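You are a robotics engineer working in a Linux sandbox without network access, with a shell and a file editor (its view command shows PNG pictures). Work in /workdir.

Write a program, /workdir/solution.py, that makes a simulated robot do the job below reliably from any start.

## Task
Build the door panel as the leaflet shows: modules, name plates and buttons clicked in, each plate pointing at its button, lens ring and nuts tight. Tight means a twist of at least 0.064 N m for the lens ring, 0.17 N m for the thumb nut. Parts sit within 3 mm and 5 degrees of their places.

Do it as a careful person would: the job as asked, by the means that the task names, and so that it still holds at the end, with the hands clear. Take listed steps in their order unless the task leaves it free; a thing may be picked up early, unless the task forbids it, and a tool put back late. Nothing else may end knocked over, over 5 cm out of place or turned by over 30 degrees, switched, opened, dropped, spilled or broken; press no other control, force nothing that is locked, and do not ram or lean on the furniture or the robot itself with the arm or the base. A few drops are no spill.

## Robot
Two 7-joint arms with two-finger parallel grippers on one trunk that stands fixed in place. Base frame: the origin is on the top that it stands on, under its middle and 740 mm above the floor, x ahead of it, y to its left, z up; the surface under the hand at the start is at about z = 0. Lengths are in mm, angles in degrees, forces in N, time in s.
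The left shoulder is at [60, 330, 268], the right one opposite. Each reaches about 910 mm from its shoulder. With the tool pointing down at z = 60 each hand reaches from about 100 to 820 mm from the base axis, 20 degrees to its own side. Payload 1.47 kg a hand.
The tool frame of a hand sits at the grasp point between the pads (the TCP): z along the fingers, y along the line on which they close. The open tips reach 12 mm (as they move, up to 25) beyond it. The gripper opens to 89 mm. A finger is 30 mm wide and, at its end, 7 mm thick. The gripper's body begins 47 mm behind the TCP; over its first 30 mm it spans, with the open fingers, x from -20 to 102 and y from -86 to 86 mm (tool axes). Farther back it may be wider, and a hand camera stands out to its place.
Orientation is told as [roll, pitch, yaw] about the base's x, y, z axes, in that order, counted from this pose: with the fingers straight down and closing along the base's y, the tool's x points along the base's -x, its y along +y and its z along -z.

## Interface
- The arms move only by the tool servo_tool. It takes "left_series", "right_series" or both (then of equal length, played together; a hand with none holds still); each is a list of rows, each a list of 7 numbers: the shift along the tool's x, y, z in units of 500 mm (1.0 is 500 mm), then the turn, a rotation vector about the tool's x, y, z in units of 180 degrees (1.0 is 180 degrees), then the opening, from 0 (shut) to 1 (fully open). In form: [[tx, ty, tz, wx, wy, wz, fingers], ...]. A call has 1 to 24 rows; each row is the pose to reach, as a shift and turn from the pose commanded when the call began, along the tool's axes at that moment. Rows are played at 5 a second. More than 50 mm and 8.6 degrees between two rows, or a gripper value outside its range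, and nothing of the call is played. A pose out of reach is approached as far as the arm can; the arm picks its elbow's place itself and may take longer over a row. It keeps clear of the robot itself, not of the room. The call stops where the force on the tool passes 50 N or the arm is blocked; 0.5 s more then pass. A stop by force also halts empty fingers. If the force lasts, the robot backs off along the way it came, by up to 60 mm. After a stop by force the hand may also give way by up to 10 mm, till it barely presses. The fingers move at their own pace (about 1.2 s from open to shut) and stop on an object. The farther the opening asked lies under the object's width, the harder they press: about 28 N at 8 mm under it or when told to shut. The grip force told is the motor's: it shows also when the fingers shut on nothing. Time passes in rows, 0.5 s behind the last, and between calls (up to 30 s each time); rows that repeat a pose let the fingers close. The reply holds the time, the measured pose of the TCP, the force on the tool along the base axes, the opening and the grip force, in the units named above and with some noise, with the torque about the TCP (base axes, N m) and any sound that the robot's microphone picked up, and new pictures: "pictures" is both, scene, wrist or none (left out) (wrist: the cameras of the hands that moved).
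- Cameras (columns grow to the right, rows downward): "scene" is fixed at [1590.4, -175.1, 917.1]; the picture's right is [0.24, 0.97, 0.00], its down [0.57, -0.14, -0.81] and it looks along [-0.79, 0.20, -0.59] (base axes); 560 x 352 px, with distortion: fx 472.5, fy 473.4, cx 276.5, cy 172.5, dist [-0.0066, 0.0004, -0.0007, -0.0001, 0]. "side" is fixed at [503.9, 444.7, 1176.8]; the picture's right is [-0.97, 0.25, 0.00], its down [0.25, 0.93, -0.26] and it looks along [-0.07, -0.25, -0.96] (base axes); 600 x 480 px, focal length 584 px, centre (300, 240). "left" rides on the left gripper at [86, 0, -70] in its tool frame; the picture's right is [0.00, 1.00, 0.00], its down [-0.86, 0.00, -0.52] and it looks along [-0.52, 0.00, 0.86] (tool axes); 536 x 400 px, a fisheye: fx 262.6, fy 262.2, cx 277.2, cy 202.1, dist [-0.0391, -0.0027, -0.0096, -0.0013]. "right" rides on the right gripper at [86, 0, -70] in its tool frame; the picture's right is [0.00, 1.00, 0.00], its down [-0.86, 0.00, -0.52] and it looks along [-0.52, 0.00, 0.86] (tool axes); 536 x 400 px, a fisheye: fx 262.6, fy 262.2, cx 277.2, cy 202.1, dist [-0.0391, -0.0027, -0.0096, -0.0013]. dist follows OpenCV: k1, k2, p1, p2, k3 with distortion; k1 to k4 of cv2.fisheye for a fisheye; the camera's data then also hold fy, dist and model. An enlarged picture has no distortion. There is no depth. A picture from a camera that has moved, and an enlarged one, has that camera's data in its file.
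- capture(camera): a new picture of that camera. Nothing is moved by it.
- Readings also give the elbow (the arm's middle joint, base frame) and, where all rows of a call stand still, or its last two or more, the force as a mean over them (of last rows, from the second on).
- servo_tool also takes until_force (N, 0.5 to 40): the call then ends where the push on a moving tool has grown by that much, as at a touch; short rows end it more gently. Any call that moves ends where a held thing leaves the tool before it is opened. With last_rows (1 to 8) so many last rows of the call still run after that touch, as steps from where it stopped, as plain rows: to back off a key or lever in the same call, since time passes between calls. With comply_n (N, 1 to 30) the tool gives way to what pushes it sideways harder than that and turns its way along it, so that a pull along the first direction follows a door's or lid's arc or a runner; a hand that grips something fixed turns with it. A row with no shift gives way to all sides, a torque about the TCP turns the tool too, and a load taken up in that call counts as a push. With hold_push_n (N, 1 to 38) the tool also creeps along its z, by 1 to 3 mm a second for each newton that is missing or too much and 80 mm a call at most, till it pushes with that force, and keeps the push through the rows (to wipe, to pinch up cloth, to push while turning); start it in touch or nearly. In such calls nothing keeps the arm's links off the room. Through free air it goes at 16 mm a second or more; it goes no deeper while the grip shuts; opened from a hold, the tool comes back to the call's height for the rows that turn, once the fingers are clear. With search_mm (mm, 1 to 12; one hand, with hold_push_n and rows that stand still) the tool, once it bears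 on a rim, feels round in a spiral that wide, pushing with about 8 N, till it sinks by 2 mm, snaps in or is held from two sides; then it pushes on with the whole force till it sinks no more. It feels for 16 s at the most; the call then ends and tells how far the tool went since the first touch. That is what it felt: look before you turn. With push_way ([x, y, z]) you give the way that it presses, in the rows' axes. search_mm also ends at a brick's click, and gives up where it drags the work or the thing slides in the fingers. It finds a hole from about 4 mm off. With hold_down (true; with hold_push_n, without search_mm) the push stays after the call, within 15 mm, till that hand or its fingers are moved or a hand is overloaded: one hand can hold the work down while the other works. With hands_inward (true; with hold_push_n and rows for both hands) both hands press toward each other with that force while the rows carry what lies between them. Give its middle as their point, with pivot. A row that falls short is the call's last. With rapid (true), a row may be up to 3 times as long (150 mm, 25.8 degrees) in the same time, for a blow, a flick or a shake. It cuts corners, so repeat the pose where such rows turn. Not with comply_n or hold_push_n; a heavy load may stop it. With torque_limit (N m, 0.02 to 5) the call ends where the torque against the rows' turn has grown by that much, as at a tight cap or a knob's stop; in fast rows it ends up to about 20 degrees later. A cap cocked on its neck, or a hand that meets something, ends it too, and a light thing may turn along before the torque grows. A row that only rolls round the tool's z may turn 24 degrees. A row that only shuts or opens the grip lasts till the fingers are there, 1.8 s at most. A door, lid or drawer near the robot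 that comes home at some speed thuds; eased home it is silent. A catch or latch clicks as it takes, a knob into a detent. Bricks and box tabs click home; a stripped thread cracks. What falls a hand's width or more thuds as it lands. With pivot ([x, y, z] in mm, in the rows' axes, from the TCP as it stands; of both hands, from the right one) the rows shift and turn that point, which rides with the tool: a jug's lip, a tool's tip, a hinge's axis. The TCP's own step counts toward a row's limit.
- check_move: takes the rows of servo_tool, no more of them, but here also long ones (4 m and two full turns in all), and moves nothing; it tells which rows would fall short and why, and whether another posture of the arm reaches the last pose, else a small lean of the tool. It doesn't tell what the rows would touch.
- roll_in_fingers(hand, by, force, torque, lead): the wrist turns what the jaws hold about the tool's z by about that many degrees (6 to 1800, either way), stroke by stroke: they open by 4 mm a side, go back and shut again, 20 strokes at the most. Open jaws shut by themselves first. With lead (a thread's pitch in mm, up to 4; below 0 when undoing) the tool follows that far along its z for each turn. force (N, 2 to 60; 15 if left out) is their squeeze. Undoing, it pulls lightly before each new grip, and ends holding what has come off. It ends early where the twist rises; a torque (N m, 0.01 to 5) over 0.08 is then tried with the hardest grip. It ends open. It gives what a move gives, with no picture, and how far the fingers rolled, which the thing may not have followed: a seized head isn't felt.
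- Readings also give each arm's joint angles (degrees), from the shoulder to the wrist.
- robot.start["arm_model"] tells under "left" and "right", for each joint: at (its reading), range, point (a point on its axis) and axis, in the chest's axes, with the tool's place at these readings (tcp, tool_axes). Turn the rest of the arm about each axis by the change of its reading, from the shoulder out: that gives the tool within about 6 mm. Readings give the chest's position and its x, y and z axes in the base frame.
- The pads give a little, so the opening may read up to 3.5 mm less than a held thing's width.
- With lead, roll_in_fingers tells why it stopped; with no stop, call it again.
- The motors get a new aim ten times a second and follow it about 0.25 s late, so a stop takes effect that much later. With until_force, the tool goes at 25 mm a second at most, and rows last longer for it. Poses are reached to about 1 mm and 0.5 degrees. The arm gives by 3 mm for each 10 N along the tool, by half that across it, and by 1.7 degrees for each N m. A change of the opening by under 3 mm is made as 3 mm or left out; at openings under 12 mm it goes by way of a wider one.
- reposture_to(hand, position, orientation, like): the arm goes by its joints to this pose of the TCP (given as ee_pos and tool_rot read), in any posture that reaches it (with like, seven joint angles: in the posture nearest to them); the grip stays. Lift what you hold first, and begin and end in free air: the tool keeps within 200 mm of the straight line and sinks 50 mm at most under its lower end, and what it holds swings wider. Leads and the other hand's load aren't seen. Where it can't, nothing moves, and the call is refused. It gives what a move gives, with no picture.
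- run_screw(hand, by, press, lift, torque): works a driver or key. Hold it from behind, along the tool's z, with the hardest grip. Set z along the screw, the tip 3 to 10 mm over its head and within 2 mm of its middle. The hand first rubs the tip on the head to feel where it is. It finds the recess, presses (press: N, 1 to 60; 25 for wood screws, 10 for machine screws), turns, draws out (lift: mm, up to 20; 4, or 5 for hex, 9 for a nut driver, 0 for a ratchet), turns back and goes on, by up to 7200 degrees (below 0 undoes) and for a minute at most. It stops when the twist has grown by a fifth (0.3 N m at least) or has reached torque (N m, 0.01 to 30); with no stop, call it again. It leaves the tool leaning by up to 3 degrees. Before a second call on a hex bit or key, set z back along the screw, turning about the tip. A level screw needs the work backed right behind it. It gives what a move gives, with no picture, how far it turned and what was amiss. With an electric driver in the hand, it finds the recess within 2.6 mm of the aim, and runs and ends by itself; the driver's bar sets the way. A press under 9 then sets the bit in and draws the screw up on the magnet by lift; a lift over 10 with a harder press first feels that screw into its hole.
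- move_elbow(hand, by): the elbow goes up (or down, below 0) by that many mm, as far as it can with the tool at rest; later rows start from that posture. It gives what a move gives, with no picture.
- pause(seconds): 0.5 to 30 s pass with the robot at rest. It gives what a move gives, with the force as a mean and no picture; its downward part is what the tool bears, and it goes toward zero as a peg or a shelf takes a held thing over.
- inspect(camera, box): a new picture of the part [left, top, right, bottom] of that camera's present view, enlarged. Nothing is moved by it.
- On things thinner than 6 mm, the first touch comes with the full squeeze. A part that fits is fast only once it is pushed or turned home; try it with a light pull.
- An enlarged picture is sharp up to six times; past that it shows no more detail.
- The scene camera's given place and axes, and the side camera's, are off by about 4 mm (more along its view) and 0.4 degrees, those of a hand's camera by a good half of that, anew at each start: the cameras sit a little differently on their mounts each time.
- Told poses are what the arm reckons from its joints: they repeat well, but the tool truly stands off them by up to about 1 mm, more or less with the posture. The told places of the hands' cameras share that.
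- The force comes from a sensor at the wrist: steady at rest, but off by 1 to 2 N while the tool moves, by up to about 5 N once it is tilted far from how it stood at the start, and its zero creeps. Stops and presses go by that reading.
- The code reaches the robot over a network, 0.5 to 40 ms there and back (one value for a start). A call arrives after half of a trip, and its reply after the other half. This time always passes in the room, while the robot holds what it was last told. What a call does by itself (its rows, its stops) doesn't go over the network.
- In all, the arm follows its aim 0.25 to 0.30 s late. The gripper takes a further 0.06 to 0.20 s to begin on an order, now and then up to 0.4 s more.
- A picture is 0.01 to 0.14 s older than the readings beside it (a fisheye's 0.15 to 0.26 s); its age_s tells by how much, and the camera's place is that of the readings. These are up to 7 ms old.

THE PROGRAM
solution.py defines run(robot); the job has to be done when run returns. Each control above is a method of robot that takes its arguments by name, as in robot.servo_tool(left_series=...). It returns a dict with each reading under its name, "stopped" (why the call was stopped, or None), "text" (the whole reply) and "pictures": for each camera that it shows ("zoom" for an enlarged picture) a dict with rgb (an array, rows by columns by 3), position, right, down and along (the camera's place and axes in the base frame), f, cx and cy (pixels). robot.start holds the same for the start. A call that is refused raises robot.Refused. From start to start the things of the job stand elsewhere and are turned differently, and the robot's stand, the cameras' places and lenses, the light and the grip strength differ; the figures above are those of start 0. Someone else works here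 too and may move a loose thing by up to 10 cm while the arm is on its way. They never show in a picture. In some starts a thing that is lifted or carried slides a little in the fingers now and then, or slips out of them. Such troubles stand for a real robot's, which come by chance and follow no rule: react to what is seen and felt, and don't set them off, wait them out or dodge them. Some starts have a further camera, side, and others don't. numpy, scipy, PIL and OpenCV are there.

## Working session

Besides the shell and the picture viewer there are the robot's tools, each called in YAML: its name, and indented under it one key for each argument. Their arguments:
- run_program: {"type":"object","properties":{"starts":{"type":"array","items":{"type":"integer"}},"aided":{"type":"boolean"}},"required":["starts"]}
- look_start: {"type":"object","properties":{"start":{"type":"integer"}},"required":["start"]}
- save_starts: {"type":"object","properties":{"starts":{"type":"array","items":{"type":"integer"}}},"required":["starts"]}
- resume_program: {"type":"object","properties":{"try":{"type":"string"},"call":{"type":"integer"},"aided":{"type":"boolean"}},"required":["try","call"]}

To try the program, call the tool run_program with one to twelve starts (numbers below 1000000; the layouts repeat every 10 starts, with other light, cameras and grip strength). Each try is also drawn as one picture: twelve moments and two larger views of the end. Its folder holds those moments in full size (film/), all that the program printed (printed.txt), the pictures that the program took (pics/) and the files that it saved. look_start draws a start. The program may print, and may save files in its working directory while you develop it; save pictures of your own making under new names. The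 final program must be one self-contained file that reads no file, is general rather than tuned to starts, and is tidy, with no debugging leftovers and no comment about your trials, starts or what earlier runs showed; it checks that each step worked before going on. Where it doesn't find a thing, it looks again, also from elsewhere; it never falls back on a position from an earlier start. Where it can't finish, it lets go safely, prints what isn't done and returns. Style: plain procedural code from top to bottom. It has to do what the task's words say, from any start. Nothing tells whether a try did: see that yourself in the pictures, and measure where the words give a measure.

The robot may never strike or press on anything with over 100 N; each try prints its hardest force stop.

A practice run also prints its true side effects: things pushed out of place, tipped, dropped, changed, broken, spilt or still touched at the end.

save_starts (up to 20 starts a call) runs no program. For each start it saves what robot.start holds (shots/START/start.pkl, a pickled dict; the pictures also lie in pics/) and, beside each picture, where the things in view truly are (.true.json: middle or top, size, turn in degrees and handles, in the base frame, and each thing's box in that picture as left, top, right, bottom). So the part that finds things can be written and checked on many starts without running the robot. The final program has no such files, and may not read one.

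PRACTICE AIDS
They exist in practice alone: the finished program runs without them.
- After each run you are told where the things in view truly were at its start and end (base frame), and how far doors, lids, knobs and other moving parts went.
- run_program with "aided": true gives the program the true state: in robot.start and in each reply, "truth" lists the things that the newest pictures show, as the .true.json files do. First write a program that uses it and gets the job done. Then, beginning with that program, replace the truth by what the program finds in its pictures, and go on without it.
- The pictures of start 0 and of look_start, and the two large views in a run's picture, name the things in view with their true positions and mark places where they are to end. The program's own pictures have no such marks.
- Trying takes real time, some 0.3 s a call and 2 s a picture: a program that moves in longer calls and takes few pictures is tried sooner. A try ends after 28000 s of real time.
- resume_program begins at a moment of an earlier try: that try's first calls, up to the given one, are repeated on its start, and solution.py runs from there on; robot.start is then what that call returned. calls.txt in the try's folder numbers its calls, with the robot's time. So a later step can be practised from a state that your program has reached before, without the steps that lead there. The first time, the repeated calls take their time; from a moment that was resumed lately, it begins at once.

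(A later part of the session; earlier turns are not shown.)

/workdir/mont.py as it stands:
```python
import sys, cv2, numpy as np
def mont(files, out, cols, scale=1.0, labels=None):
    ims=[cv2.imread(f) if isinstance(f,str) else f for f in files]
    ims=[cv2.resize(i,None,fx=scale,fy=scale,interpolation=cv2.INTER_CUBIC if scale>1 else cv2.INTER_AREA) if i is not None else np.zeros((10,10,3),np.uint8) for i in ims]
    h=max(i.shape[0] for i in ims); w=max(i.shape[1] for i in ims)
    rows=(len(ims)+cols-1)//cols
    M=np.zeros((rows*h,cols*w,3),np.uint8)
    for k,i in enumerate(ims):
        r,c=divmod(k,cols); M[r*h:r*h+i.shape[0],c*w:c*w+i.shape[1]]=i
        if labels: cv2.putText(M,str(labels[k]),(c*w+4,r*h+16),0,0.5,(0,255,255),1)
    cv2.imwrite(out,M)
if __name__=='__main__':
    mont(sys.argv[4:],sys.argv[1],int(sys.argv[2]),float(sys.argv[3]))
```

```bash
cd /workdir && cat src/a_base.py src/b_models.py src/c_fit.py
```

```text
"""Builds the door panel: modules, lens ring, name plates, buttons, rails, end blocks, thumb nuts.

The hand cameras find every part by fitting its edges in several pictures. Each part is then
taken by the hand that reaches it, measured again between the fingers, set in, pressed or screwed
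home, and checked. Lengths are in mm, angles in degrees, poses are 4 x 4 matrices.
"""
import cv2
import numpy as np
from scipy import ndimage
from scipy.spatial.transform import Rotation


# ---------------------------------------------------------------- geometry

def vec(*values):
    return np.array(values, float)


def unit(v):
    return v / np.maximum(np.linalg.norm(v, axis=-1, keepdims=True), 1e-9)


def wrap(angle):
    return (angle + 180) % 360 - 180


def heading(v):
    return np.degrees(np.arctan2(v[..., 1], v[..., 0]))


def angle_between(a, b):
    return np.degrees(np.arccos(np.clip(np.sum(unit(a) * unit(b), -1), -1, 1)))


def pose(shift=(0, 0, 0), turn=(0, 0, 0)):
    """The pose with this origin and this rotation vector."""
    T = np.eye(4)
    T[:3, :3] = Rotation.from_rotvec(np.radians(turn)).as_matrix()
    T[:3, 3] = shift
    return T


def spin(angle):
    return pose(turn=(0, 0, angle))


def lifted(T, height):
    return pose((0, 0, height)) @ T


def inverse(T):
    return np.linalg.inv(T)


def apply(T, points):
    return np.asarray(points, float) @ T[:3, :3].T + T[:3, 3]


def turn_of(T):
    return Rotation.from_matrix(T[:3, :3]).as_rotvec(degrees=True)


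def turn_onto(a, b):
    """The shortest rotation vector that brings direction a onto b."""
    return unit(np.cross(a, b)) * angle_between(a, b)


def turned_about(T, point, turn):
    return pose(point, turn) @ pose(-np.asarray(point)) @ T


UP = vec(0, 0, 1)
MAT = 8.0


# ---------------------------------------------------------------- shapes of the parts
# An edge sample is a row: point, tangent, the normals of the two faces that meet there, polarity
# (1: brighter on the left, -1: darker, 0: unknown), whether it shows only as a contour, and weight.

def edge(a, b, normal, other, polarity=0, contour=0, weight=1.0, step=2.5):
    a, b = np.asarray(a, float), np.asarray(b, float)
    count = max(1, round(np.linalg.norm(b - a) / step))
    return [[*(a + (b - a) * (k + 0.5) / count), *unit(b - a), *normal, *other, polarity, contour, weight]
            for k in range(count)]


def circle(x, y, z, radius, polarity=0, wall=0, facing=1, weight=1.0):
    """A level circle. wall is 1 on the rim of a cylinder and 0 for a mark or a hole."""
    rows = []
    for a in np.linspace(0, 2 * np.pi, max(12, round(2.8 * radius)), endpoint=False):
        out = vec(np.cos(a), np.sin(a), 0)
        rows.append([*(vec(x, y, z) + radius * out), *np.cross(UP, out), *(facing * UP),
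                     *(out if wall else facing * UP), polarity, 0, weight])
    return rows


def rectangle(x0, x1, y0, y1):
    return [(x0, y0), (x1, y0), (x1, y1), (x0, y1)]


def outline(corners, z, polarity=0, weight=1.0, step=2.5):
    return [row for a, b in zip(corners, corners[1:] + corners[:1])
            for row in edge((*a, z), (*b, z), UP, UP, polarity, 0, weight, step)]


def solid(corners, z0, z1):
    """A convex prism as its planes (normal, offset) and its corner points."""
    a = np.array([(*c, 0) for c in corners], float)
    normals = unit(np.cross(np.roll(a, -1, 0) - a, UP))
    planes = np.r_[np.c_[normals, np.sum(normals * a, 1)], [[0, 0, 1, z1], [0, 0, -1, -z0]]]
    return dict(planes=planes, corners=np.r_[a + z0 * UP, a + z1 * UP])


def prism(corners, z0, z1, bevel=0.0, step=2.5):
    body = solid(corners, z0, z1)
    rows, count, inset = [], len(corners), bevel / 2
    for k in range(count):
        a, b = vec(*corners[k], 0), vec(*corners[(k + 1) % count], 0)
        normal, before = body["planes"][k, :3], body["planes"][(k - 1) % count, :3]
        for z, face in ((z1 - inset, UP), (z0 + inset, -UP)):
            shift = z * UP - inset * normal
            rows += edge(a + shift, b + shift, face, normal, step=step)
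        a = a - inset * (normal + before)
        rows += edge(a + z0 * UP, a + z1 * UP, normal, before, step=step)
    return rows, [body]


def cylinder(x, y, radius, z0, z1):
    rows = circle(x, y, z1, radius, wall=1) + circle(x, y, z0, radius, wall=1, facing=-1)
    angles = np.linspace(0, 2 * np.pi, 37)
    outs = np.c_[np.cos(angles), np.sin(angles), 0 * angles]
    for a, b in zip(outs, outs[1:]):
        foot = vec(x, y, 0) + radius * unit(a + b)
        rows += edge(foot + z0 * UP, foot + z1 * UP, a, b, contour=1)
    return rows, [solid([(x + radius * o[0], y + radius * o[1]) for o in outs[:-1:3]], z0, z1)]


def depth_in(solids, points):
    """How deep each point lies in the solids; negative outside."""
    return np.max([np.min(s["planes"][:, 3] - points @ s["planes"][:, :3].T, -1) for s in solids], 0)


def shape(bodies, marks=()):
    solids = [s for _, group in bodies for s in group]
    edges = np.array([row for rows, _ in bodies for row in rows] + list(marks))
    corners = np.concatenate([s["corners"] for s in solids])
    low, high = corners.min(0), corners.max(0)
    return dict(edges=edges, solids=solids, corners=corners, middle=(low + high) / 2, size=high - low)


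def module_shape(length, bodies, marks):
    return shape([prism(rectangle(-length / 2, length / 2, -27, 27), 0, 30, 0.8)] + bodies, marks)


PANEL_TOP = 30.0
BAYS = {"camera": -101.0, "speaker": -49.0, "reader": -5.0}
ROWS = {"white": 38.0, "yellow": 72.0, "green": 106.0}
PLATE_Y, BUTTON_Y, PIN_X, PIN_Y, STUD_X = -11.0, 17.0, 90.0, 35.0, 144.0

SHAPES = {
    "camera": module_shape(52, [cylinder(0, 0, 9.5, 30, 35.2)], circle(0, 0, 36, 5.9, -1, weight=2) + [
        row for x in (-19, 19) for y in (-20, 20) for row in circle(x, y, 30.1, 2, 1)]),
    "speaker": module_shape(44, [], [
        row for x in range(-15, 16, 5) for row in outline(rectangle(x - 1.1, x + 1.1, -19, 19), 30, -1, step=5)]),
    "reader": module_shape(36, [], [
        row for r in (4, 8, 12) for row in circle(0, 0, 30, r, -1) + circle(0, 0, 30, r + 1.1, 1)]),
    "ring": shape([cylinder(0, 0, 14.2, 0, 11)],
                  circle(0, 0, 11, 10.3, weight=1.5) + circle(0, 0, 0, 10.3, facing=-1, weight=1.5)),
    "plate": shape([prism(rectangle(-9, 9, -15, 15), 0, 6, 0.6),
                    prism([(-9, -15), (9, -15), (9, 8), (0, 15), (-9, 8)], 6, 15)]),
    "button": shape([cylinder(0, 0, 8, 0.5, 15)], circle(0, 0, 16, 5.0) + circle(0, 0, 16, 5.9)
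                    + circle(0, 0, 16, 7.0, weight=0.5)),
    "rail": shape([prism(rectangle(-127, 127, -7, 7), 0, 8, 0.3, step=5),
                   prism(rectangle(-117, 117, 4, 7), 8, 30, 0.3, step=5)],
                  [row for x in (-PIN_X, PIN_X) for row in circle(x, 0, 8, 3.3, -1, weight=3)
                   + circle(x, 0, 0, 3.3, 1, facing=-1, weight=3)]),
    "block": shape([prism(rectangle(-16, 16, -42, 42), 0, 20, 0.3),
                    prism(rectangle(-25.3, -16, 29, 42), 8.2, 20, 0.3),
                    prism(rectangle(-25.3, -16, -42, -29), 8.2, 20, 0.3)],
                   circle(0, 0, 20, 3.7, -1, weight=2) + circle(0, 0, 0, 3.7, 1, facing=-1, weight=2)),
    "nut": shape([cylinder(0, 0, 11.3, 4, 14.3), cylinder(0, 0, 7, 0, 4)], circle(0, 0, 0, 3.2, 1, facing=-1)),
    "panel": shape([prism(rectangle(-160, 160, -42, 42), 0, PANEL_TOP, 0.7, step=4)],
                   outline(rectangle(-128.2, 128.2, -28.2, 28.2), PANEL_TOP, -1, step=4)
                   + [row for x in ROWS.values() for row in circle(x, BUTTON_Y, 36, 8.4, -1, weight=2)
                      + circle(x, BUTTON_Y, 36, 10.2, 1, weight=2)]
                   + [row for x in (-PIN_X, PIN_X) for y in (-PIN_Y, PIN_Y) for row in circle(x, y, 37, 1.4, 1)]
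                   + [row for x in (-STUD_X, STUD_X) for row in cylinder(x, 0, 3, 32, 58)[0] if row[13]]),
}


# ---------------------------------------------------------------- fitting shapes to pictures
# A view is an enlarged hand picture with its lens data, gradients, the tool's pose and the
# hand's name. MOUNT holds each camera's pose on its tool.

MOUNT = {}


def camera_pose(picture):
    T = np.eye(4)
    T[:3] = np.array([picture[k] for k in ("right", "down", "along", "position")], float).T
    T[:3, :3] = Rotation.from_matrix(T[:3, :3]).as_matrix()
    return T


def make_view(picture, hand, tool, gap):
    rgb = picture["rgb"].astype(np.float32)
    red, green, blue = rgb[..., 0], rgb[..., 1], rgb[..., 2]
    colour = cv2.GaussianBlur(np.dstack([(red + green + blue) / 3, 0.6 * (red - green),
                                         0.3 * (red + green) - 0.6 * blue]), (0, 0), 1.1)
    gx, gy = (cv2.Sobel(colour, cv2.CV_32F, *d, ksize=3) / 8 for d in ((1, 0), (0, 1)))
    grain = np.percentile(np.sqrt(np.sum(gx ** 2 + gy ** 2, 2))[::4, ::4], 25)
    return dict(rgb=picture["rgb"], colour=colour, gx=gx, gy=gy, grain=grain, hand=hand, tool=tool, gap=gap,
                f=picture["f"], centre=vec(picture["cx"], picture["cy"]))


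def eye(view):
    return view["tool"] @ MOUNT[view["hand"]]


def project(view, points):
    local = apply(inverse(eye(view)), points)
    return view["centre"] + view["f"] * local[..., :2] / np.maximum(local[..., 2:], 1)


def in_picture(view, pixels, margin=3):
    return np.all((pixels > margin) & (pixels < np.array(view["rgb"].shape[1::-1]) - 1 - margin), -1)


def sample(image, pixels):
    flat = pixels.reshape(len(pixels), -1, 2).astype(np.float32)
    values = cv2.remap(image, flat, None, cv2.INTER_LINEAR, borderMode=cv2.BORDER_REPLICATE)
    return values.reshape(*pixels.shape[:-1], *image.shape[2:])


def hidden(solids, points, origin, shrink):
    """Whether the solids, shrunk a little, lie between the points and the origin."""
    result = np.zeros(len(points), bool)
    for s in solids:
        normals = s["planes"][:, :3]
        room = s["planes"][:, 3] - shrink - points @ normals.T
        rate = (origin - points) @ normals.T + 1e-9
        enter = np.max(np.where(rate < 0, room / rate, 0), 1)
        leave = np.min(np.where(rate > 0, room / rate, 1), 1)
        result |= np.maximum(enter, 0) < leave
    return result


def tip_reach(gap):
    """How far the finger tips reach beyond the TCP."""
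    return np.interp(gap, (0, 15, 30, 50, 70, 89), (24.7, 25.6, 25.3, 23.3, 18.9, 12.6))


def finger_solids(gap):
    tip, inner = tip_reach(gap), gap / 2
    return [solid(rectangle(-15.5, 15.5, *sorted((side * (inner + a), side * (inner + b)))), tip - back, tip - front)
            for side in (-1, 1) for a, b, front, back in ((0, 8, 0, 30), (0, 15, 30, 50), (4, 45, 45, 90))]


def seen(view, points, others=()):
    """Whether points are in the picture and not behind the fingers or other things."""
    origin = eye(view)[:3, 3]
    visible = in_picture(view, project(view, points))
    for solids, T, shrink in [(finger_solids(view["gap"]), view["tool"], 0.3)] + [(*o, 0.3) for o in others]:
        back = inverse(T)
        visible[visible] &= ~hidden(solids, apply(back, points[visible]), apply(back, origin), shrink)
    return visible


def visible_edges(form, T, view, others=()):
    edges = form["edges"]
    origin = apply(inverse(T), eye(view)[:3, 3])
    sight = unit(origin - edges[:, :3])
    first, second = np.sum(sight * edges[:, 6:9], 1), np.sum(sight * edges[:, 9:12], 1)
    edges = edges[np.where(edges[:, 13] > 0, first * second < 0, np.maximum(first, second) > 0.1)]
    edges = edges[seen(view, apply(T, edges[:, :3]), others)]
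    return edges[~hidden(form["solids"], edges[:, :3], origin, 0.5)]


def edge_profiles(edges, T, view, reach):
    """The strength (0 to 1) of the picture's edges across each edge sample, within reach mm."""
    points = apply(T, edges[:, :3])
    pixels = project(view, points)
    along = unit(project(view, points + 0.1 * edges[:, 3:6] @ T[:3, :3].T) - pixels)
    left = np.c_[along[:, 1], -along[:, 0]]
    scale = view["f"] / np.linalg.norm(points.mean(0) - eye(view)[:3, 3])
    span = max(reach * scale, 1.2)
    offsets = np.linspace(-1, 1, 2 * int(np.clip(1.5 * span, 4, 20)) + 1) * 1.5 * span
    grid = pixels[:, None] + offsets[:, None] * left[:, None]
    slide = 0.6 * scale * along[:, None]
    gx, gy = (sum(sample(view[g], grid + k * slide) for k in (-1, 0, 1)) / 3 for g in ("gx", "gy"))
    across = gx * left[:, None, :1] + gy * left[:, None, 1:]
    skew = gx * along[:, None, :1] + gy * along[:, None, 1:]
    strength = np.maximum(np.linalg.norm(across, axis=2) - 1.5 * np.linalg.norm(skew, axis=2) - view["grain"], 0)
    strength[edges[:, 12:13] * across[..., 0] < 0] = 0
    return points, left, offsets, span, strength


def nearest_edges(edges, T, view, reach):
    """For each edge sample, the offset in pixels to the likeliest edge and the trust in it."""
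    points, left, offsets, span, strength = edge_profiles(edges, T, view, reach)
    before, here, after = strength[:, :-2], strength[:, 1:-1], strength[:, 2:]
    trust = here / (here + 1 + 1.5 * view["grain"]) * ((here >= before) & (here > after))
    merit = trust * np.exp(-0.5 * (offsets[1:-1] / span) ** 2)
    row, best = np.arange(len(edges)), np.argmax(merit, 1)
    a, b, c = before[row, best], here[row, best], after[row, best]
    offset = offsets[1:-1][best] + (offsets[1] - offsets[0]) * 0.5 * (c - a) / np.maximum(2 * b - a - c, 1e-6)
    return points, left, offset, span, trust[row, best]


def edge_score(form, T, views, others=(), tolerance=0.6):
    """The share (0 to 1) of the shape's visible edges that the views show in this pose."""
    found = total = 0.0
    for view in views:
        edges = visible_edges(form, T, view, others)
        if len(edges):
            _, _, offset, span, trust = nearest_edges(edges, T, view, tolerance)
            found += np.sum(edges[:, 14] * trust * np.exp(-0.5 * np.minimum(offset / span, 5) ** 2))
            total += np.sum(edges[:, 14])
    return found / (total + 8)


def fit(form, start, views, slack, reaches, others=(), mount_of=None):
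    """Moves a shape from its start pose until its edges lie on those in the views.

    slack is the likely error of the start: three shifts of the shape's middle and three turns,
    along the shape's own axes. reaches are the distances searched, round by round. With mount_of,
    that hand's camera mount is fitted too.
    """
    T = start.copy()
    centre = pose(form["middle"])
    stiffness = 1 / np.r_[slack[:3], np.radians(slack[3:]), 2, 2, 2, np.radians([0.4] * 3)] ** 2
    mount_start = MOUNT[mount_of].copy() if mount_of else None
    for reach in reaches:
        blocks, errors, weights = [], [], []
        for view in views:
            edges = visible_edges(form, T, view, others)
            if len(edges) < 4:
                continue
            points, left, offset, span, trust = nearest_edges(edges, T, view, reach)
            E = eye(view)
            local = apply(inverse(E), points)
            pull = np.c_[left, -np.sum(left * local[:, :2], 1) / local[:, 2]]
            own = pull @ E[:3, :3].T @ T[:3, :3]
            block = np.c_[own, np.cross(edges[:, :3] - form["middle"], own), -pull, -np.cross(local, pull)]
            blocks.append(block * np.repeat((1, view["hand"] == mount_of), 6))
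            errors.append(offset * local[:, 2] / view["f"])
            weights.append(trust * edges[:, 14])
        if not blocks:
            break
        J, error, weight = np.concatenate(blocks), np.concatenate(errors), np.concatenate(weights)
        drifts = [inverse(start @ centre) @ T @ centre, inverse(mount_start) @ MOUNT[mount_of] if mount_of else pose()]
        drift = np.concatenate([np.r_[d[:3, 3], np.radians(turn_of(d))] for d in drifts])
        step = np.zeros(12)
        for width in (reach, reach / 2, reach / 3, reach / 3):
            w = weight / (1 + ((error - J @ step) / width) ** 2) ** 2 / (0.6 + reach) ** 2
            step = np.linalg.solve(J.T @ (J * w[:, None]) + np.diag(stiffness), J.T @ (w * error) - stiffness * drift)
        T = T @ centre @ pose(step[:3], np.degrees(step[3:6])) @ inverse(centre)
        if mount_of:
            MOUNT[mount_of] = MOUNT[mount_of] @ pose(step[6:9], np.degrees(step[9:]))
    return T
```

```bash
cd /workdir && cat x/m0.py; cat kin.py; cat t4.py; cat runs/014_start1/printed.txt
```

```text
# ---------------------------------------------------------------- experiment motion layer
import pickle, time
STATE, GRIP, LENS, SHOTS = {}, {}, {}, []
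HANDS = ("left", "right")
SHOULDER = {"left": vec(60, 330, 268), "right": vec(60, -330, 268)}
DOWN = pose(turn=(0, 180, 0))

def order(control, **a):
    reply = getattr(STATE["robot"], control)(**a)
    STATE.update(reply)
    return reply

def tool(hand):
    T = pose(STATE[hand + "_ee_pos"])
    T[:3, :3] = Rotation.from_euler("xyz", STATE[hand + "_tool_rot"], degrees=True).as_matrix() @ DOWN[:3, :3]
    return T

def gap_of(hand): return STATE[hand + "_finger_gap"]

def init(robot):
    STATE.update(robot.start, robot=robot)
    for h in HANDS:
        GRIP[h] = gap_of(h) - (10 if STATE[h + "_grasp_force"] > 10 else 0)
        if "arm_model" in robot.start and robot.start["time"] == 0:
            LENS[h] = robot.start["pictures"][h]
            MOUNT[h] = inverse(tool(h)) @ camera_pose(LENS[h])
        else:
            LENS[h] = dict(f=262.6, cx=277.2, cy=202.1, dist=[-0.0391, -0.0027, -0.0096, -0.0013])
            MOUNT[h] = inverse(tool(h)) @ camera_pose(robot.capture(camera=h)["pictures"][h])

def azimuth(hand, p): return heading(np.asarray(p)[:2] - SHOULDER[hand][:2])

def split(T):
    tilt = turn_onto(-UP, T[:3, 2])
    return tilt, heading((pose(turn=-tilt) @ T)[:3, 0])

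def upright(p, facing, tilt=(0, 0, 0)):
    return pose(p, tilt) @ spin(facing + 180) @ DOWN

def path(hand, A, B, step=45, astep=8):
    (t0, y0), (t1, y1) = split(A), split(B)
    p0, p1 = A[:3, 3], B[:3, 3]
    sg = 1 if hand == "left" else -1
    rel0 = wrap(y0 - azimuth(hand, p0))
    rel0 += 360 * round((sg * STATE[hand + "_joint angles"][6] - rel0) / 360)
    dy = wrap(y1 - azimuth(hand, p1)) - rel0 + wrap(azimuth(hand, p1) - azimuth(hand, p0))
    n = max(1, int(np.ceil(max(np.linalg.norm(p1 - p0) / step, np.hypot(dy, np.linalg.norm(t1 - t0)) * 1.05 / astep))))
    return [upright(p0 + (p1 - p0) * k / n, y0 + dy * k / n, t0 + (t1 - t0) * k / n) for k in range(1, n + 1)]

def rows_for(hand, poses):
    back = inverse(tool(hand))
    return [[*map(float, D[:3, 3] / 500), *map(float, turn_of(D) / 180), float(np.clip(GRIP[hand] / 88.8, 0, 1))] for D in (back @ T for T in poses)]

def play(hand, poses, **o):
    return order("servo_tool", **{hand + "_series": rows_for(hand, poses)}, **o)

def goto(hand, T, gap=None, step=45, hold=1, **o):
    if gap is not None: GRIP[hand] = gap
    W = path(hand, tool(hand), T, step)
    W += [W[-1]] * hold
    while W:
        part, W = W[:22], W[22:]
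        r = play(hand, part, **o)
        if r["stopped"]:
            if "left the tool" in r["stopped"]: print("left the tool"); return goto(hand, T, gap, step, hold, **o)
            break
    return r

def grip(hand, gap):
    GRIP[hand] = gap
    return play(hand, [tool(hand)])

def raw_pixel(hand, points):
    lens = LENS[hand]
    local = apply(inverse(tool(hand) @ MOUNT[hand]), points)
    t = np.arctan2(np.linalg.norm(local[..., :2], axis=-1, keepdims=True), local[..., 2:])
    bent = t * (1 + sum(k * t ** (2 * n + 2) for n, k in enumerate(lens["dist"])))
    return vec(lens["cx"], lens["cy"]) + lens["f"] * bent * unit(local[..., :2])

def photo(hand, point, radius, tag=""):
    u, v = raw_pixel(hand, point)
    half = max(36, LENS[hand]["f"] * radius / np.linalg.norm(point - (tool(hand) @ MOUNT[hand])[:3, 3]))
    u, v = np.clip(u, half, 535 - half), np.clip(v, half, 399 - half)
    pic = STATE["robot"].inspect(camera=hand, box=[int(u - half), int(v - half), int(u - half) + int(2 * half), int(v - half) + int(2 * half)])["pictures"]["zoom"]
    T = tool(hand)
    d = dict(pic, rgb=cv2.imencode('.png', pic['rgb'])[1], tag=tag, hand=hand, pose=(T[:3, 3], T[:3, :3]), gap=gap_of(hand), mount=MOUNT[hand].copy(), joints=STATE[hand + "_joint angles"])
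    SHOTS.append(d)
    return make_view(pic, hand, T, gap_of(hand))

def dump(): pickle.dump(SHOTS, open('shots.pkl', 'wb'))

def st(h, tag=""):
    r = STATE
    extra = [l for l in r["text"].split("\n") if l and not l.startswith(("left_", "right_", "time", "chest", "left joints", "right joints"))]
    print(f"{tag} t={r['time']} p={r[h+'_ee_pos']} rpy={r[h+'_tool_rot']} F={r[h+'_wrist_force']} T={r[h+'_ft_torque']} gap={r[h+'_finger_gap']} gf={r[h+'_grasp_force']}", *extra)

def show(T): return f"{T[:3,3].round(2)} yaw {heading(T[:3,0]):.2f} tilt {angle_between(T[:3,2],UP):.2f}"

def looking(hand, point, facing, distance=190, lean=0):
    T = upright((0, 0, 0), facing) @ pose(turn=(0, lean, 0))
    T[:3, 3] = point - apply(T @ MOUNT[hand], (0, -0.12 * distance, distance))
    return T

def park(h):
    p = vec(150, 680 if h == "left" else -680, 380) if h == "left" else vec(480, -480, 330)
    goto(h, lifted(tool(h), max(0, 330 - tool(h)[2, 3])), hold=0)
    goto(h, upright(p, azimuth(h, p)))

def calibrate(h, P):
    vs = []
    for x, turn in ((-70, -80), (-90, 0), (90, 0), (70, 80)):
        p = apply(P, (x, 0, 30))
        goto(h, looking(h, p, azimuth(h, p) + turn, 210), hold=2)
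        vs.append(photo(h, p, 85, "panel"))
    m0 = MOUNT[h].copy()
    P = fit(SHAPES["panel"], P, vs, (5, 5, .1, .05, .05, 2), (4, 3, 2, 1.5, 1, .7, .5, .5), mount_of=h)
    print("panel", show(P), edge_score(SHAPES["panel"], P, vs), MOUNT[h][:3, 3] - m0[:3, 3], turn_of(m0 @ inverse(MOUNT[h])))
    return P

def settle(h, T):
    goto(h, T, hold=1)
    for _ in range(2):
        if np.linalg.norm(tool(h)[:3, 3] - T[:3, 3]) < 0.3: break
        play(h, [T])

def pick(h, name, T, hold, gap, width, radius):
    F = SHAPES[name]; p = apply(T, F["middle"]); G = T @ hold
    vs = []
    for lean in (20, -5):
        goto(h, looking(h, p, heading(G[:3, 0]), 180, lean), gap=gap, hold=2); vs.append(photo(h, p, radius, name))
    rnd = name in ("ring", "nut", "button")
    T = fit(F, T, vs, (3, 3, .5, 1, 1, .01 if rnd else 3), (3, 2, 1.5, 1, .7, .5)); print(name, show(T), edge_score(F, T, vs))
    G = T @ hold
    goto(h, lifted(G, 35), hold=0); goto(h, G, step=20); settle(h, G); st(h, "at")
    grip(h, max(0, width - 10)); st(h, "shut")
    H = inverse(tool(h)) @ T
    goto(h, lifted(tool(h), 80)); st(h, "up")
    v = photo(h, apply(tool(h) @ H, F["middle"]), radius, name + " held")
    T2 = fit(F, tool(h) @ H, [v], (2, 2, 1, 2, 2, .01 if rnd else 2), (3, 2, 1.5, 1, .7, .5)); H2 = inverse(tool(h)) @ T2
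    print("in hand", H[:3, 3].round(2), H2[:3, 3].round(2), turn_of(H2 @ inverse(H)).round(2), edge_score(F, T2, [v]))
    return H, H2

def hold_of(tip_height, width, yaw=0, x=0, y=0):
    """tool pose in the part's frame: yaw = direction the camera faces"""
    return upright((x, y, tip_height + tip_reach(width)), yaw)
import pickle,re,numpy as np
from xlib import *
def model(start,h):
    m=start['arm_model'][h]; return dict(at=np.array(m['at']),P=np.array(m['point'])+start['chest position'],Ax=np.array(m['axis']),tcp=np.array(m['tcp'])+start['chest position'],R=np.array(m['tool_axes']).T,rng=np.array(m['range']))
def fk(m,q):
    R=np.eye(3); t=np.zeros(3); P=[];Ax=[]
    for p,a,d in zip(m['P'],m['Ax'],q-m['at']):
        P.append(R@p+t); Ax.append(R@a); Q=rv(a*d); t=t+R@(p-Q@p); R=R@Q
    return R@m['tcp']+t,R@m['R'],np.array(P),np.array(Ax)
def ik(m,q,p,R,W=np.ones(7)):
    for _ in range(30):
        x,Q,P,Ax=fk(m,q); e=np.r_[p-x,300*Rot.from_matrix(R@Q.T).as_rotvec()]
        if np.abs(e).max()<.05: break
        J=np.vstack([np.cross(Ax,x-P).T,300*Ax.T])
        q=q+np.degrees(W*(J.T@np.linalg.solve((J*W)@J.T+25*np.eye(6),e)))
    return q
if __name__=='__main__':
    st0=pickle.load(open('shots/1/start.pkl','rb'))
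    import glob
    for run in('009_start21','007_start1','008_start1'):
      last={}
      for l in open(f'runs/{run}/printed.txt'):
        g=re.search(r'(left|right) t=\S+ p=(\[.*?\]) rpy=(\[.*?\]).*q=(\[.*?\])',l)
        if not g: continue
        h=g[1]; p,R,q=np.array(eval(g[2])),rpy2R(eval(g[3])),np.array(eval(g[4])); m=model(st0,h)
        x,Q,P,Ax=fk(m,q)
        if h in last:
            p0,Ra,q0=last[h]; S['r']={h+'_joint angles':q0}
            for pp,RR in path(h,p0,Ra,p,R,20,4): q0=ik(m,q0,pp,RR)
            print(h,(x-p).round(1),q,(q0-q).round(1))
        last[h]=p,R,q
      break
    for h in SH:
        m=model(st0,h); print(fk(m,np.zeros(7)))
import pickle,numpy as np,cv2
from kin import *
from mont import mont
def spheres(m,q,hand):
    x,R,P,Ax=fk(m,np.array(q,float)); S,E0,E,W,F=P[1],P[2],P[3],P[5],P[6]
    a2,a4,a5,a6=Ax[1],Ax[3],Ax[4],Ax[5]
    up=unit(E0-S); fore=a5*np.sign(a5@(W-E)); K=W-fore*(fore@(W-E)); z=R[:,2]
    s=1
    out=[]
    def seg(a,b,r,n): out.extend((a+(b-a)*t,r) for t in np.linspace(0,1,n))
    seg(S-[0,0,230],S-[0,0,100],62,3); seg(S-25*a2,S+65*a2,56,3)
    seg(S+70*a2+50*up,S+20*a2+150*up,52,3); seg(S+180*up,E0-30*up,50,2)
    seg(E+20*a4,E-60*a4,50,3); seg(E-50*a4+(K-E)*.6+50*fore,K+130*fore,46,3); seg(K+170*fore,W-60*fore,42,3)
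    seg(W-45*a6,W+45*a6,42,3); seg(F-110*z,F+30*z,44,4)
    return out,x,R
if __name__=='__main__':
  ims=[]
  for s,c in((0,'scene'),(1,'scene'),(2,'scene'),(3,'scene'),(0,'side'),(1,'side')):
    d=pickle.load(open(f'shots/{s}/start.pkl','rb')); cam=d['pictures'][c]; k=2 if c=='scene' else 1.6
    im=cv2.resize(cam['rgb'][:,:,::-1],None,fx=k,fy=k,interpolation=cv2.INTER_CUBIC).copy()
    for h in SH:
        for p,r in spheres(model(d,h),d[h+'_joint angles'],h)[0]:
            u=project(cam,p)[0]; cv2.circle(im,tuple(int(a) for a in (u+.5)*k),int(k*cam['f']*r/((p-cam['position'])@cam['along'])),(0,0,255) if h=='left' else (255,0,0),1,cv2.LINE_AA)
    ims.append(im[:700,:1000])
  mont(ims,'v/a.png',2)
nut t=476.2 p=[321.4, 102.5, 91.4] rpy=[0.2, 0.1, -60.6] F=[0.1, 0.1, 0.0] T=[-0.02, 0.02, 0.0] gap=30.7 gf=0.1
shut t=477.4 p=[321.7, 102.6, 91.4] rpy=[0.1, 0.0, -60.7] F=[0.3, 0.3, 0.2] T=[-0.06, 0.02, 0.01] gap=23.2 gf=27.8
turn t=485.1 p=[321.6, 102.6, 90.7] rpy=[-0.2, -0.1, -12.8] F=[0.4, 0.6, 0.0] T=[-0.1, 0.0, 0.03] gap=23.2 gf=27.5
regrip t=493.2 p=[322.1, 102.0, 91.1] rpy=[-0.3, 0.3, -60.7] F=[-1.9, -1.1, 0.4] T=[-0.06, 0.07, 0.0] gap=22.7 gf=28.0
turn t=499.1 p=[322.4, 102.6, 90.6] rpy=[0.4, -0.1, 48.6] F=[0.3, 1.6, 0.0] T=[-0.02, 0.03, -0.05] gap=23.2 gf=28.4 stopped in row 21 (left hand): the torque grew by the amount asked; the commanded pose is now the measured one
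step t=500.2 p=[322.4, 102.6, 90.6] rpy=[0.5, -0.1, 44.8] F=[-0.3, 0.9, 0.6] T=[-0.09, 0.04, 0.1] gap=23.2 gf=28.6
step t=501.4 p=[322.5, 102.6, 90.6] rpy=[0.5, -0.1, 41.1] F=[0.6, 0.5, 0.0] T=[-0.06, 0.06, 0.09] gap=23.2 gf=27.8
step t=502.6 p=[322.6, 102.6, 90.6] rpy=[0.5, -0.1, 37.0] F=[0.4, 0.6, 0.1] T=[-0.07, 0.0, 0.07] gap=23.2 gf=27.9
step t=503.8 p=[322.7, 102.6, 90.6] rpy=[0.5, -0.1, 33.0] F=[0.1, 0.9, 0.8] T=[-0.1, 0.06, 0.14] gap=22.7 gf=28.0
step t=504.9 p=[322.7, 102.5, 90.6] rpy=[0.5, -0.1, 29.2] F=[2.9, -0.2, 0.1] T=[-0.07, 0.0, 0.26] gap=22.7 gf=27.7
step t=506.1 p=[322.2, 102.3, 90.6] rpy=[0.4, -0.2, 25.4] F=[-0.1, 0.1, 0.7] T=[-0.07, 0.03, 0.19] gap=22.7 gf=28.1
step t=507.3 p=[322.4, 102.3, 90.6] rpy=[0.4, -0.1, 21.3] F=[0.4, 0.0, 0.2] T=[-0.07, 0.05, 0.23] gap=22.7 gf=28.3
step t=508.5 p=[322.7, 102.3, 90.6] rpy=[0.6, 0.3, 17.2] F=[0.2, 1.1, 1.0] T=[-0.1, 0.02, 0.18] gap=23.2 gf=27.8
step t=509.6 p=[322.1, 102.2, 90.6] rpy=[0.5, 0.2, 13.1] F=[-0.4, 0.4, 0.6] T=[-0.08, 0.04, 0.13] gap=22.7 gf=28.2
step t=510.8 p=[322.3, 102.2, 90.6] rpy=[0.5, 0.2, 9.2] F=[0.3, 0.2, 0.0] T=[-0.06, 0.0, 0.22] gap=22.7 gf=28.1
step t=512.0 p=[322.3, 102.2, 90.6] rpy=[0.5, 0.2, 5.2] F=[0.4, 0.1, 0.0] T=[-0.04, 0.0, 0.19] gap=23.2 gf=28.3
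step t=513.2 p=[322.3, 102.1, 90.6] rpy=[0.4, 0.2, 1.0] F=[0.3, 0.4, 0.4] T=[-0.07, 0.03, 0.2] gap=23.2 gf=27.5
step t=514.3 p=[322.5, 102.0, 90.4] rpy=[0.4, 0.2, -2.9] F=[0.6, 0.3, 0.1] T=[-0.08, 0.06, 0.13] gap=23.2 gf=28.3
step t=515.5 p=[322.6, 102.0, 90.4] rpy=[0.4, 0.2, -7.1] F=[0.6, 0.2, 0.2] T=[-0.12, 0.08, 0.14] gap=22.7 gf=27.8
open t=516.5 p=[322.3, 102.2, 90.2] rpy=[0.4, 0.2, -7.1] F=[0.4, 0.5, 0.0] T=[-0.06, 0.06, 0.01] gap=31.2 gf=0.1
ring t=527.0 p=[495.7, -71.2, 79.3] rpy=[0.1, -0.1, -122.8] F=[0.4, 0.4, 0.1] T=[-0.05, 0.07, 0.02] gap=38.1 gf=0.1
shut t=528.1 p=[495.5, -71.1, 79.1] rpy=[0.0, -0.1, -122.8] F=[-0.2, 0.8, 0.2] T=[-0.05, 0.09, 0.01] gap=28.5 gf=28.4
undone t=530.7 p=[495.3, -71.1, 79.3] rpy=[0.0, 0.1, -62.8] F=[-2.4, 1.9, 1.0] T=[-0.04, 0.1, 0.0] gap=28.5 gf=28.4
turn t=533.9 p=[495.4, -71.1, 79.2] rpy=[0.0, 0.0, -109.4] F=[0.2, 0.3, 0.2] T=[-0.05, 0.06, -0.06] gap=28.0 gf=27.9 stopped in row 9 (left hand): the torque grew by the amount asked; the commanded pose is now the measured one
step t=535.1 p=[495.5, -71.1, 79.2] rpy=[0.0, 0.0, -113.0] F=[0.4, 0.3, 0.2] T=[-0.05, 0.05, 0.08] gap=28.0 gf=28.3
step t=536.2 p=[495.5, -71.0, 79.1] rpy=[0.0, 0.0, -117.2] F=[0.6, 0.4, 0.2] T=[-0.04, 0.04, -0.02] gap=27.5 gf=27.8
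step t=537.4 p=[495.5, -71.1, 79.1] rpy=[0.0, 0.0, -121.0] F=[0.5, 0.2, 0.2] T=[-0.03, 0.06, 0.08] gap=27.2 gf=27.3
step t=538.6 p=[495.5, -71.1, 79.1] rpy=[0.0, 0.0, -125.0] F=[0.4, 0.1, 0.2] T=[-0.06, 0.06, 0.1] gap=27.2 gf=28.2
step t=539.8 p=[495.6, -71.1, 79.1] rpy=[0.0, 0.0, -129.1] F=[0.5, 0.3, 0.3] T=[-0.04, 0.04, 0.11] gap=27.2 gf=27.8
step t=541.0 p=[495.6, -71.1, 79.1] rpy=[0.0, 0.0, -133.1] F=[0.4, 0.2, 0.3] T=[-0.07, 0.05, 0.1] gap=27.2 gf=27.9
step t=542.1 p=[496.0, -70.8, 79.1] rpy=[0.0, 0.0, -136.6] F=[1.2, 0.7, 0.1] T=[-0.05, 0.06, 0.47] gap=27.2 gf=27.8
step t=543.3 p=[495.6, -71.2, 79.1] rpy=[0.0, 0.0, -140.3] F=[0.1, 0.4, 0.2] T=[-0.04, 0.05, 0.44] gap=28.0 gf=27.7
step t=544.5 p=[496.1, -70.8, 79.0] rpy=[0.1, 0.1, -144.5] F=[2.5, -1.3, 0.1] T=[-0.02, 0.02, 0.48] gap=28.5 gf=27.6
step t=545.7 p=[495.9, -71.0, 79.0] rpy=[0.1, -0.2, -148.5] F=[0.7, 0.2, 0.3] T=[-0.11, 0.01, 0.4] gap=28.8 gf=28.3
step t=546.8 p=[496.1, -71.0, 79.0] rpy=[0.1, -0.2, -152.7] F=[0.9, 0.0, 0.0] T=[-0.02, 0.06, 0.37] gap=29.1 gf=28.7
step t=548.0 p=[495.7, -71.2, 79.0] rpy=[0.2, -0.1, -156.7] F=[0.5, 0.1, 0.3] T=[-0.06, 0.04, 0.27] gap=29.1 gf=27.7
step t=549.2 p=[495.7, -71.2, 79.0] rpy=[0.2, -0.1, -160.8] F=[0.1, 0.2, 0.2] T=[-0.05, 0.05, 0.25] gap=29.1 gf=28.2
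step t=550.4 p=[495.9, -71.2, 79.0] rpy=[0.2, -0.1, -165.1] F=[0.8, 0.0, 0.0] T=[-0.03, 0.05, 0.16] gap=28.8 gf=27.5
open t=551.3 p=[495.9, -71.2, 78.9] rpy=[0.2, -0.1, -165.1] F=[0.4, 0.2, -0.1] T=[-0.02, 0.08, 0.01] gap=38.1 gf=0.2
```

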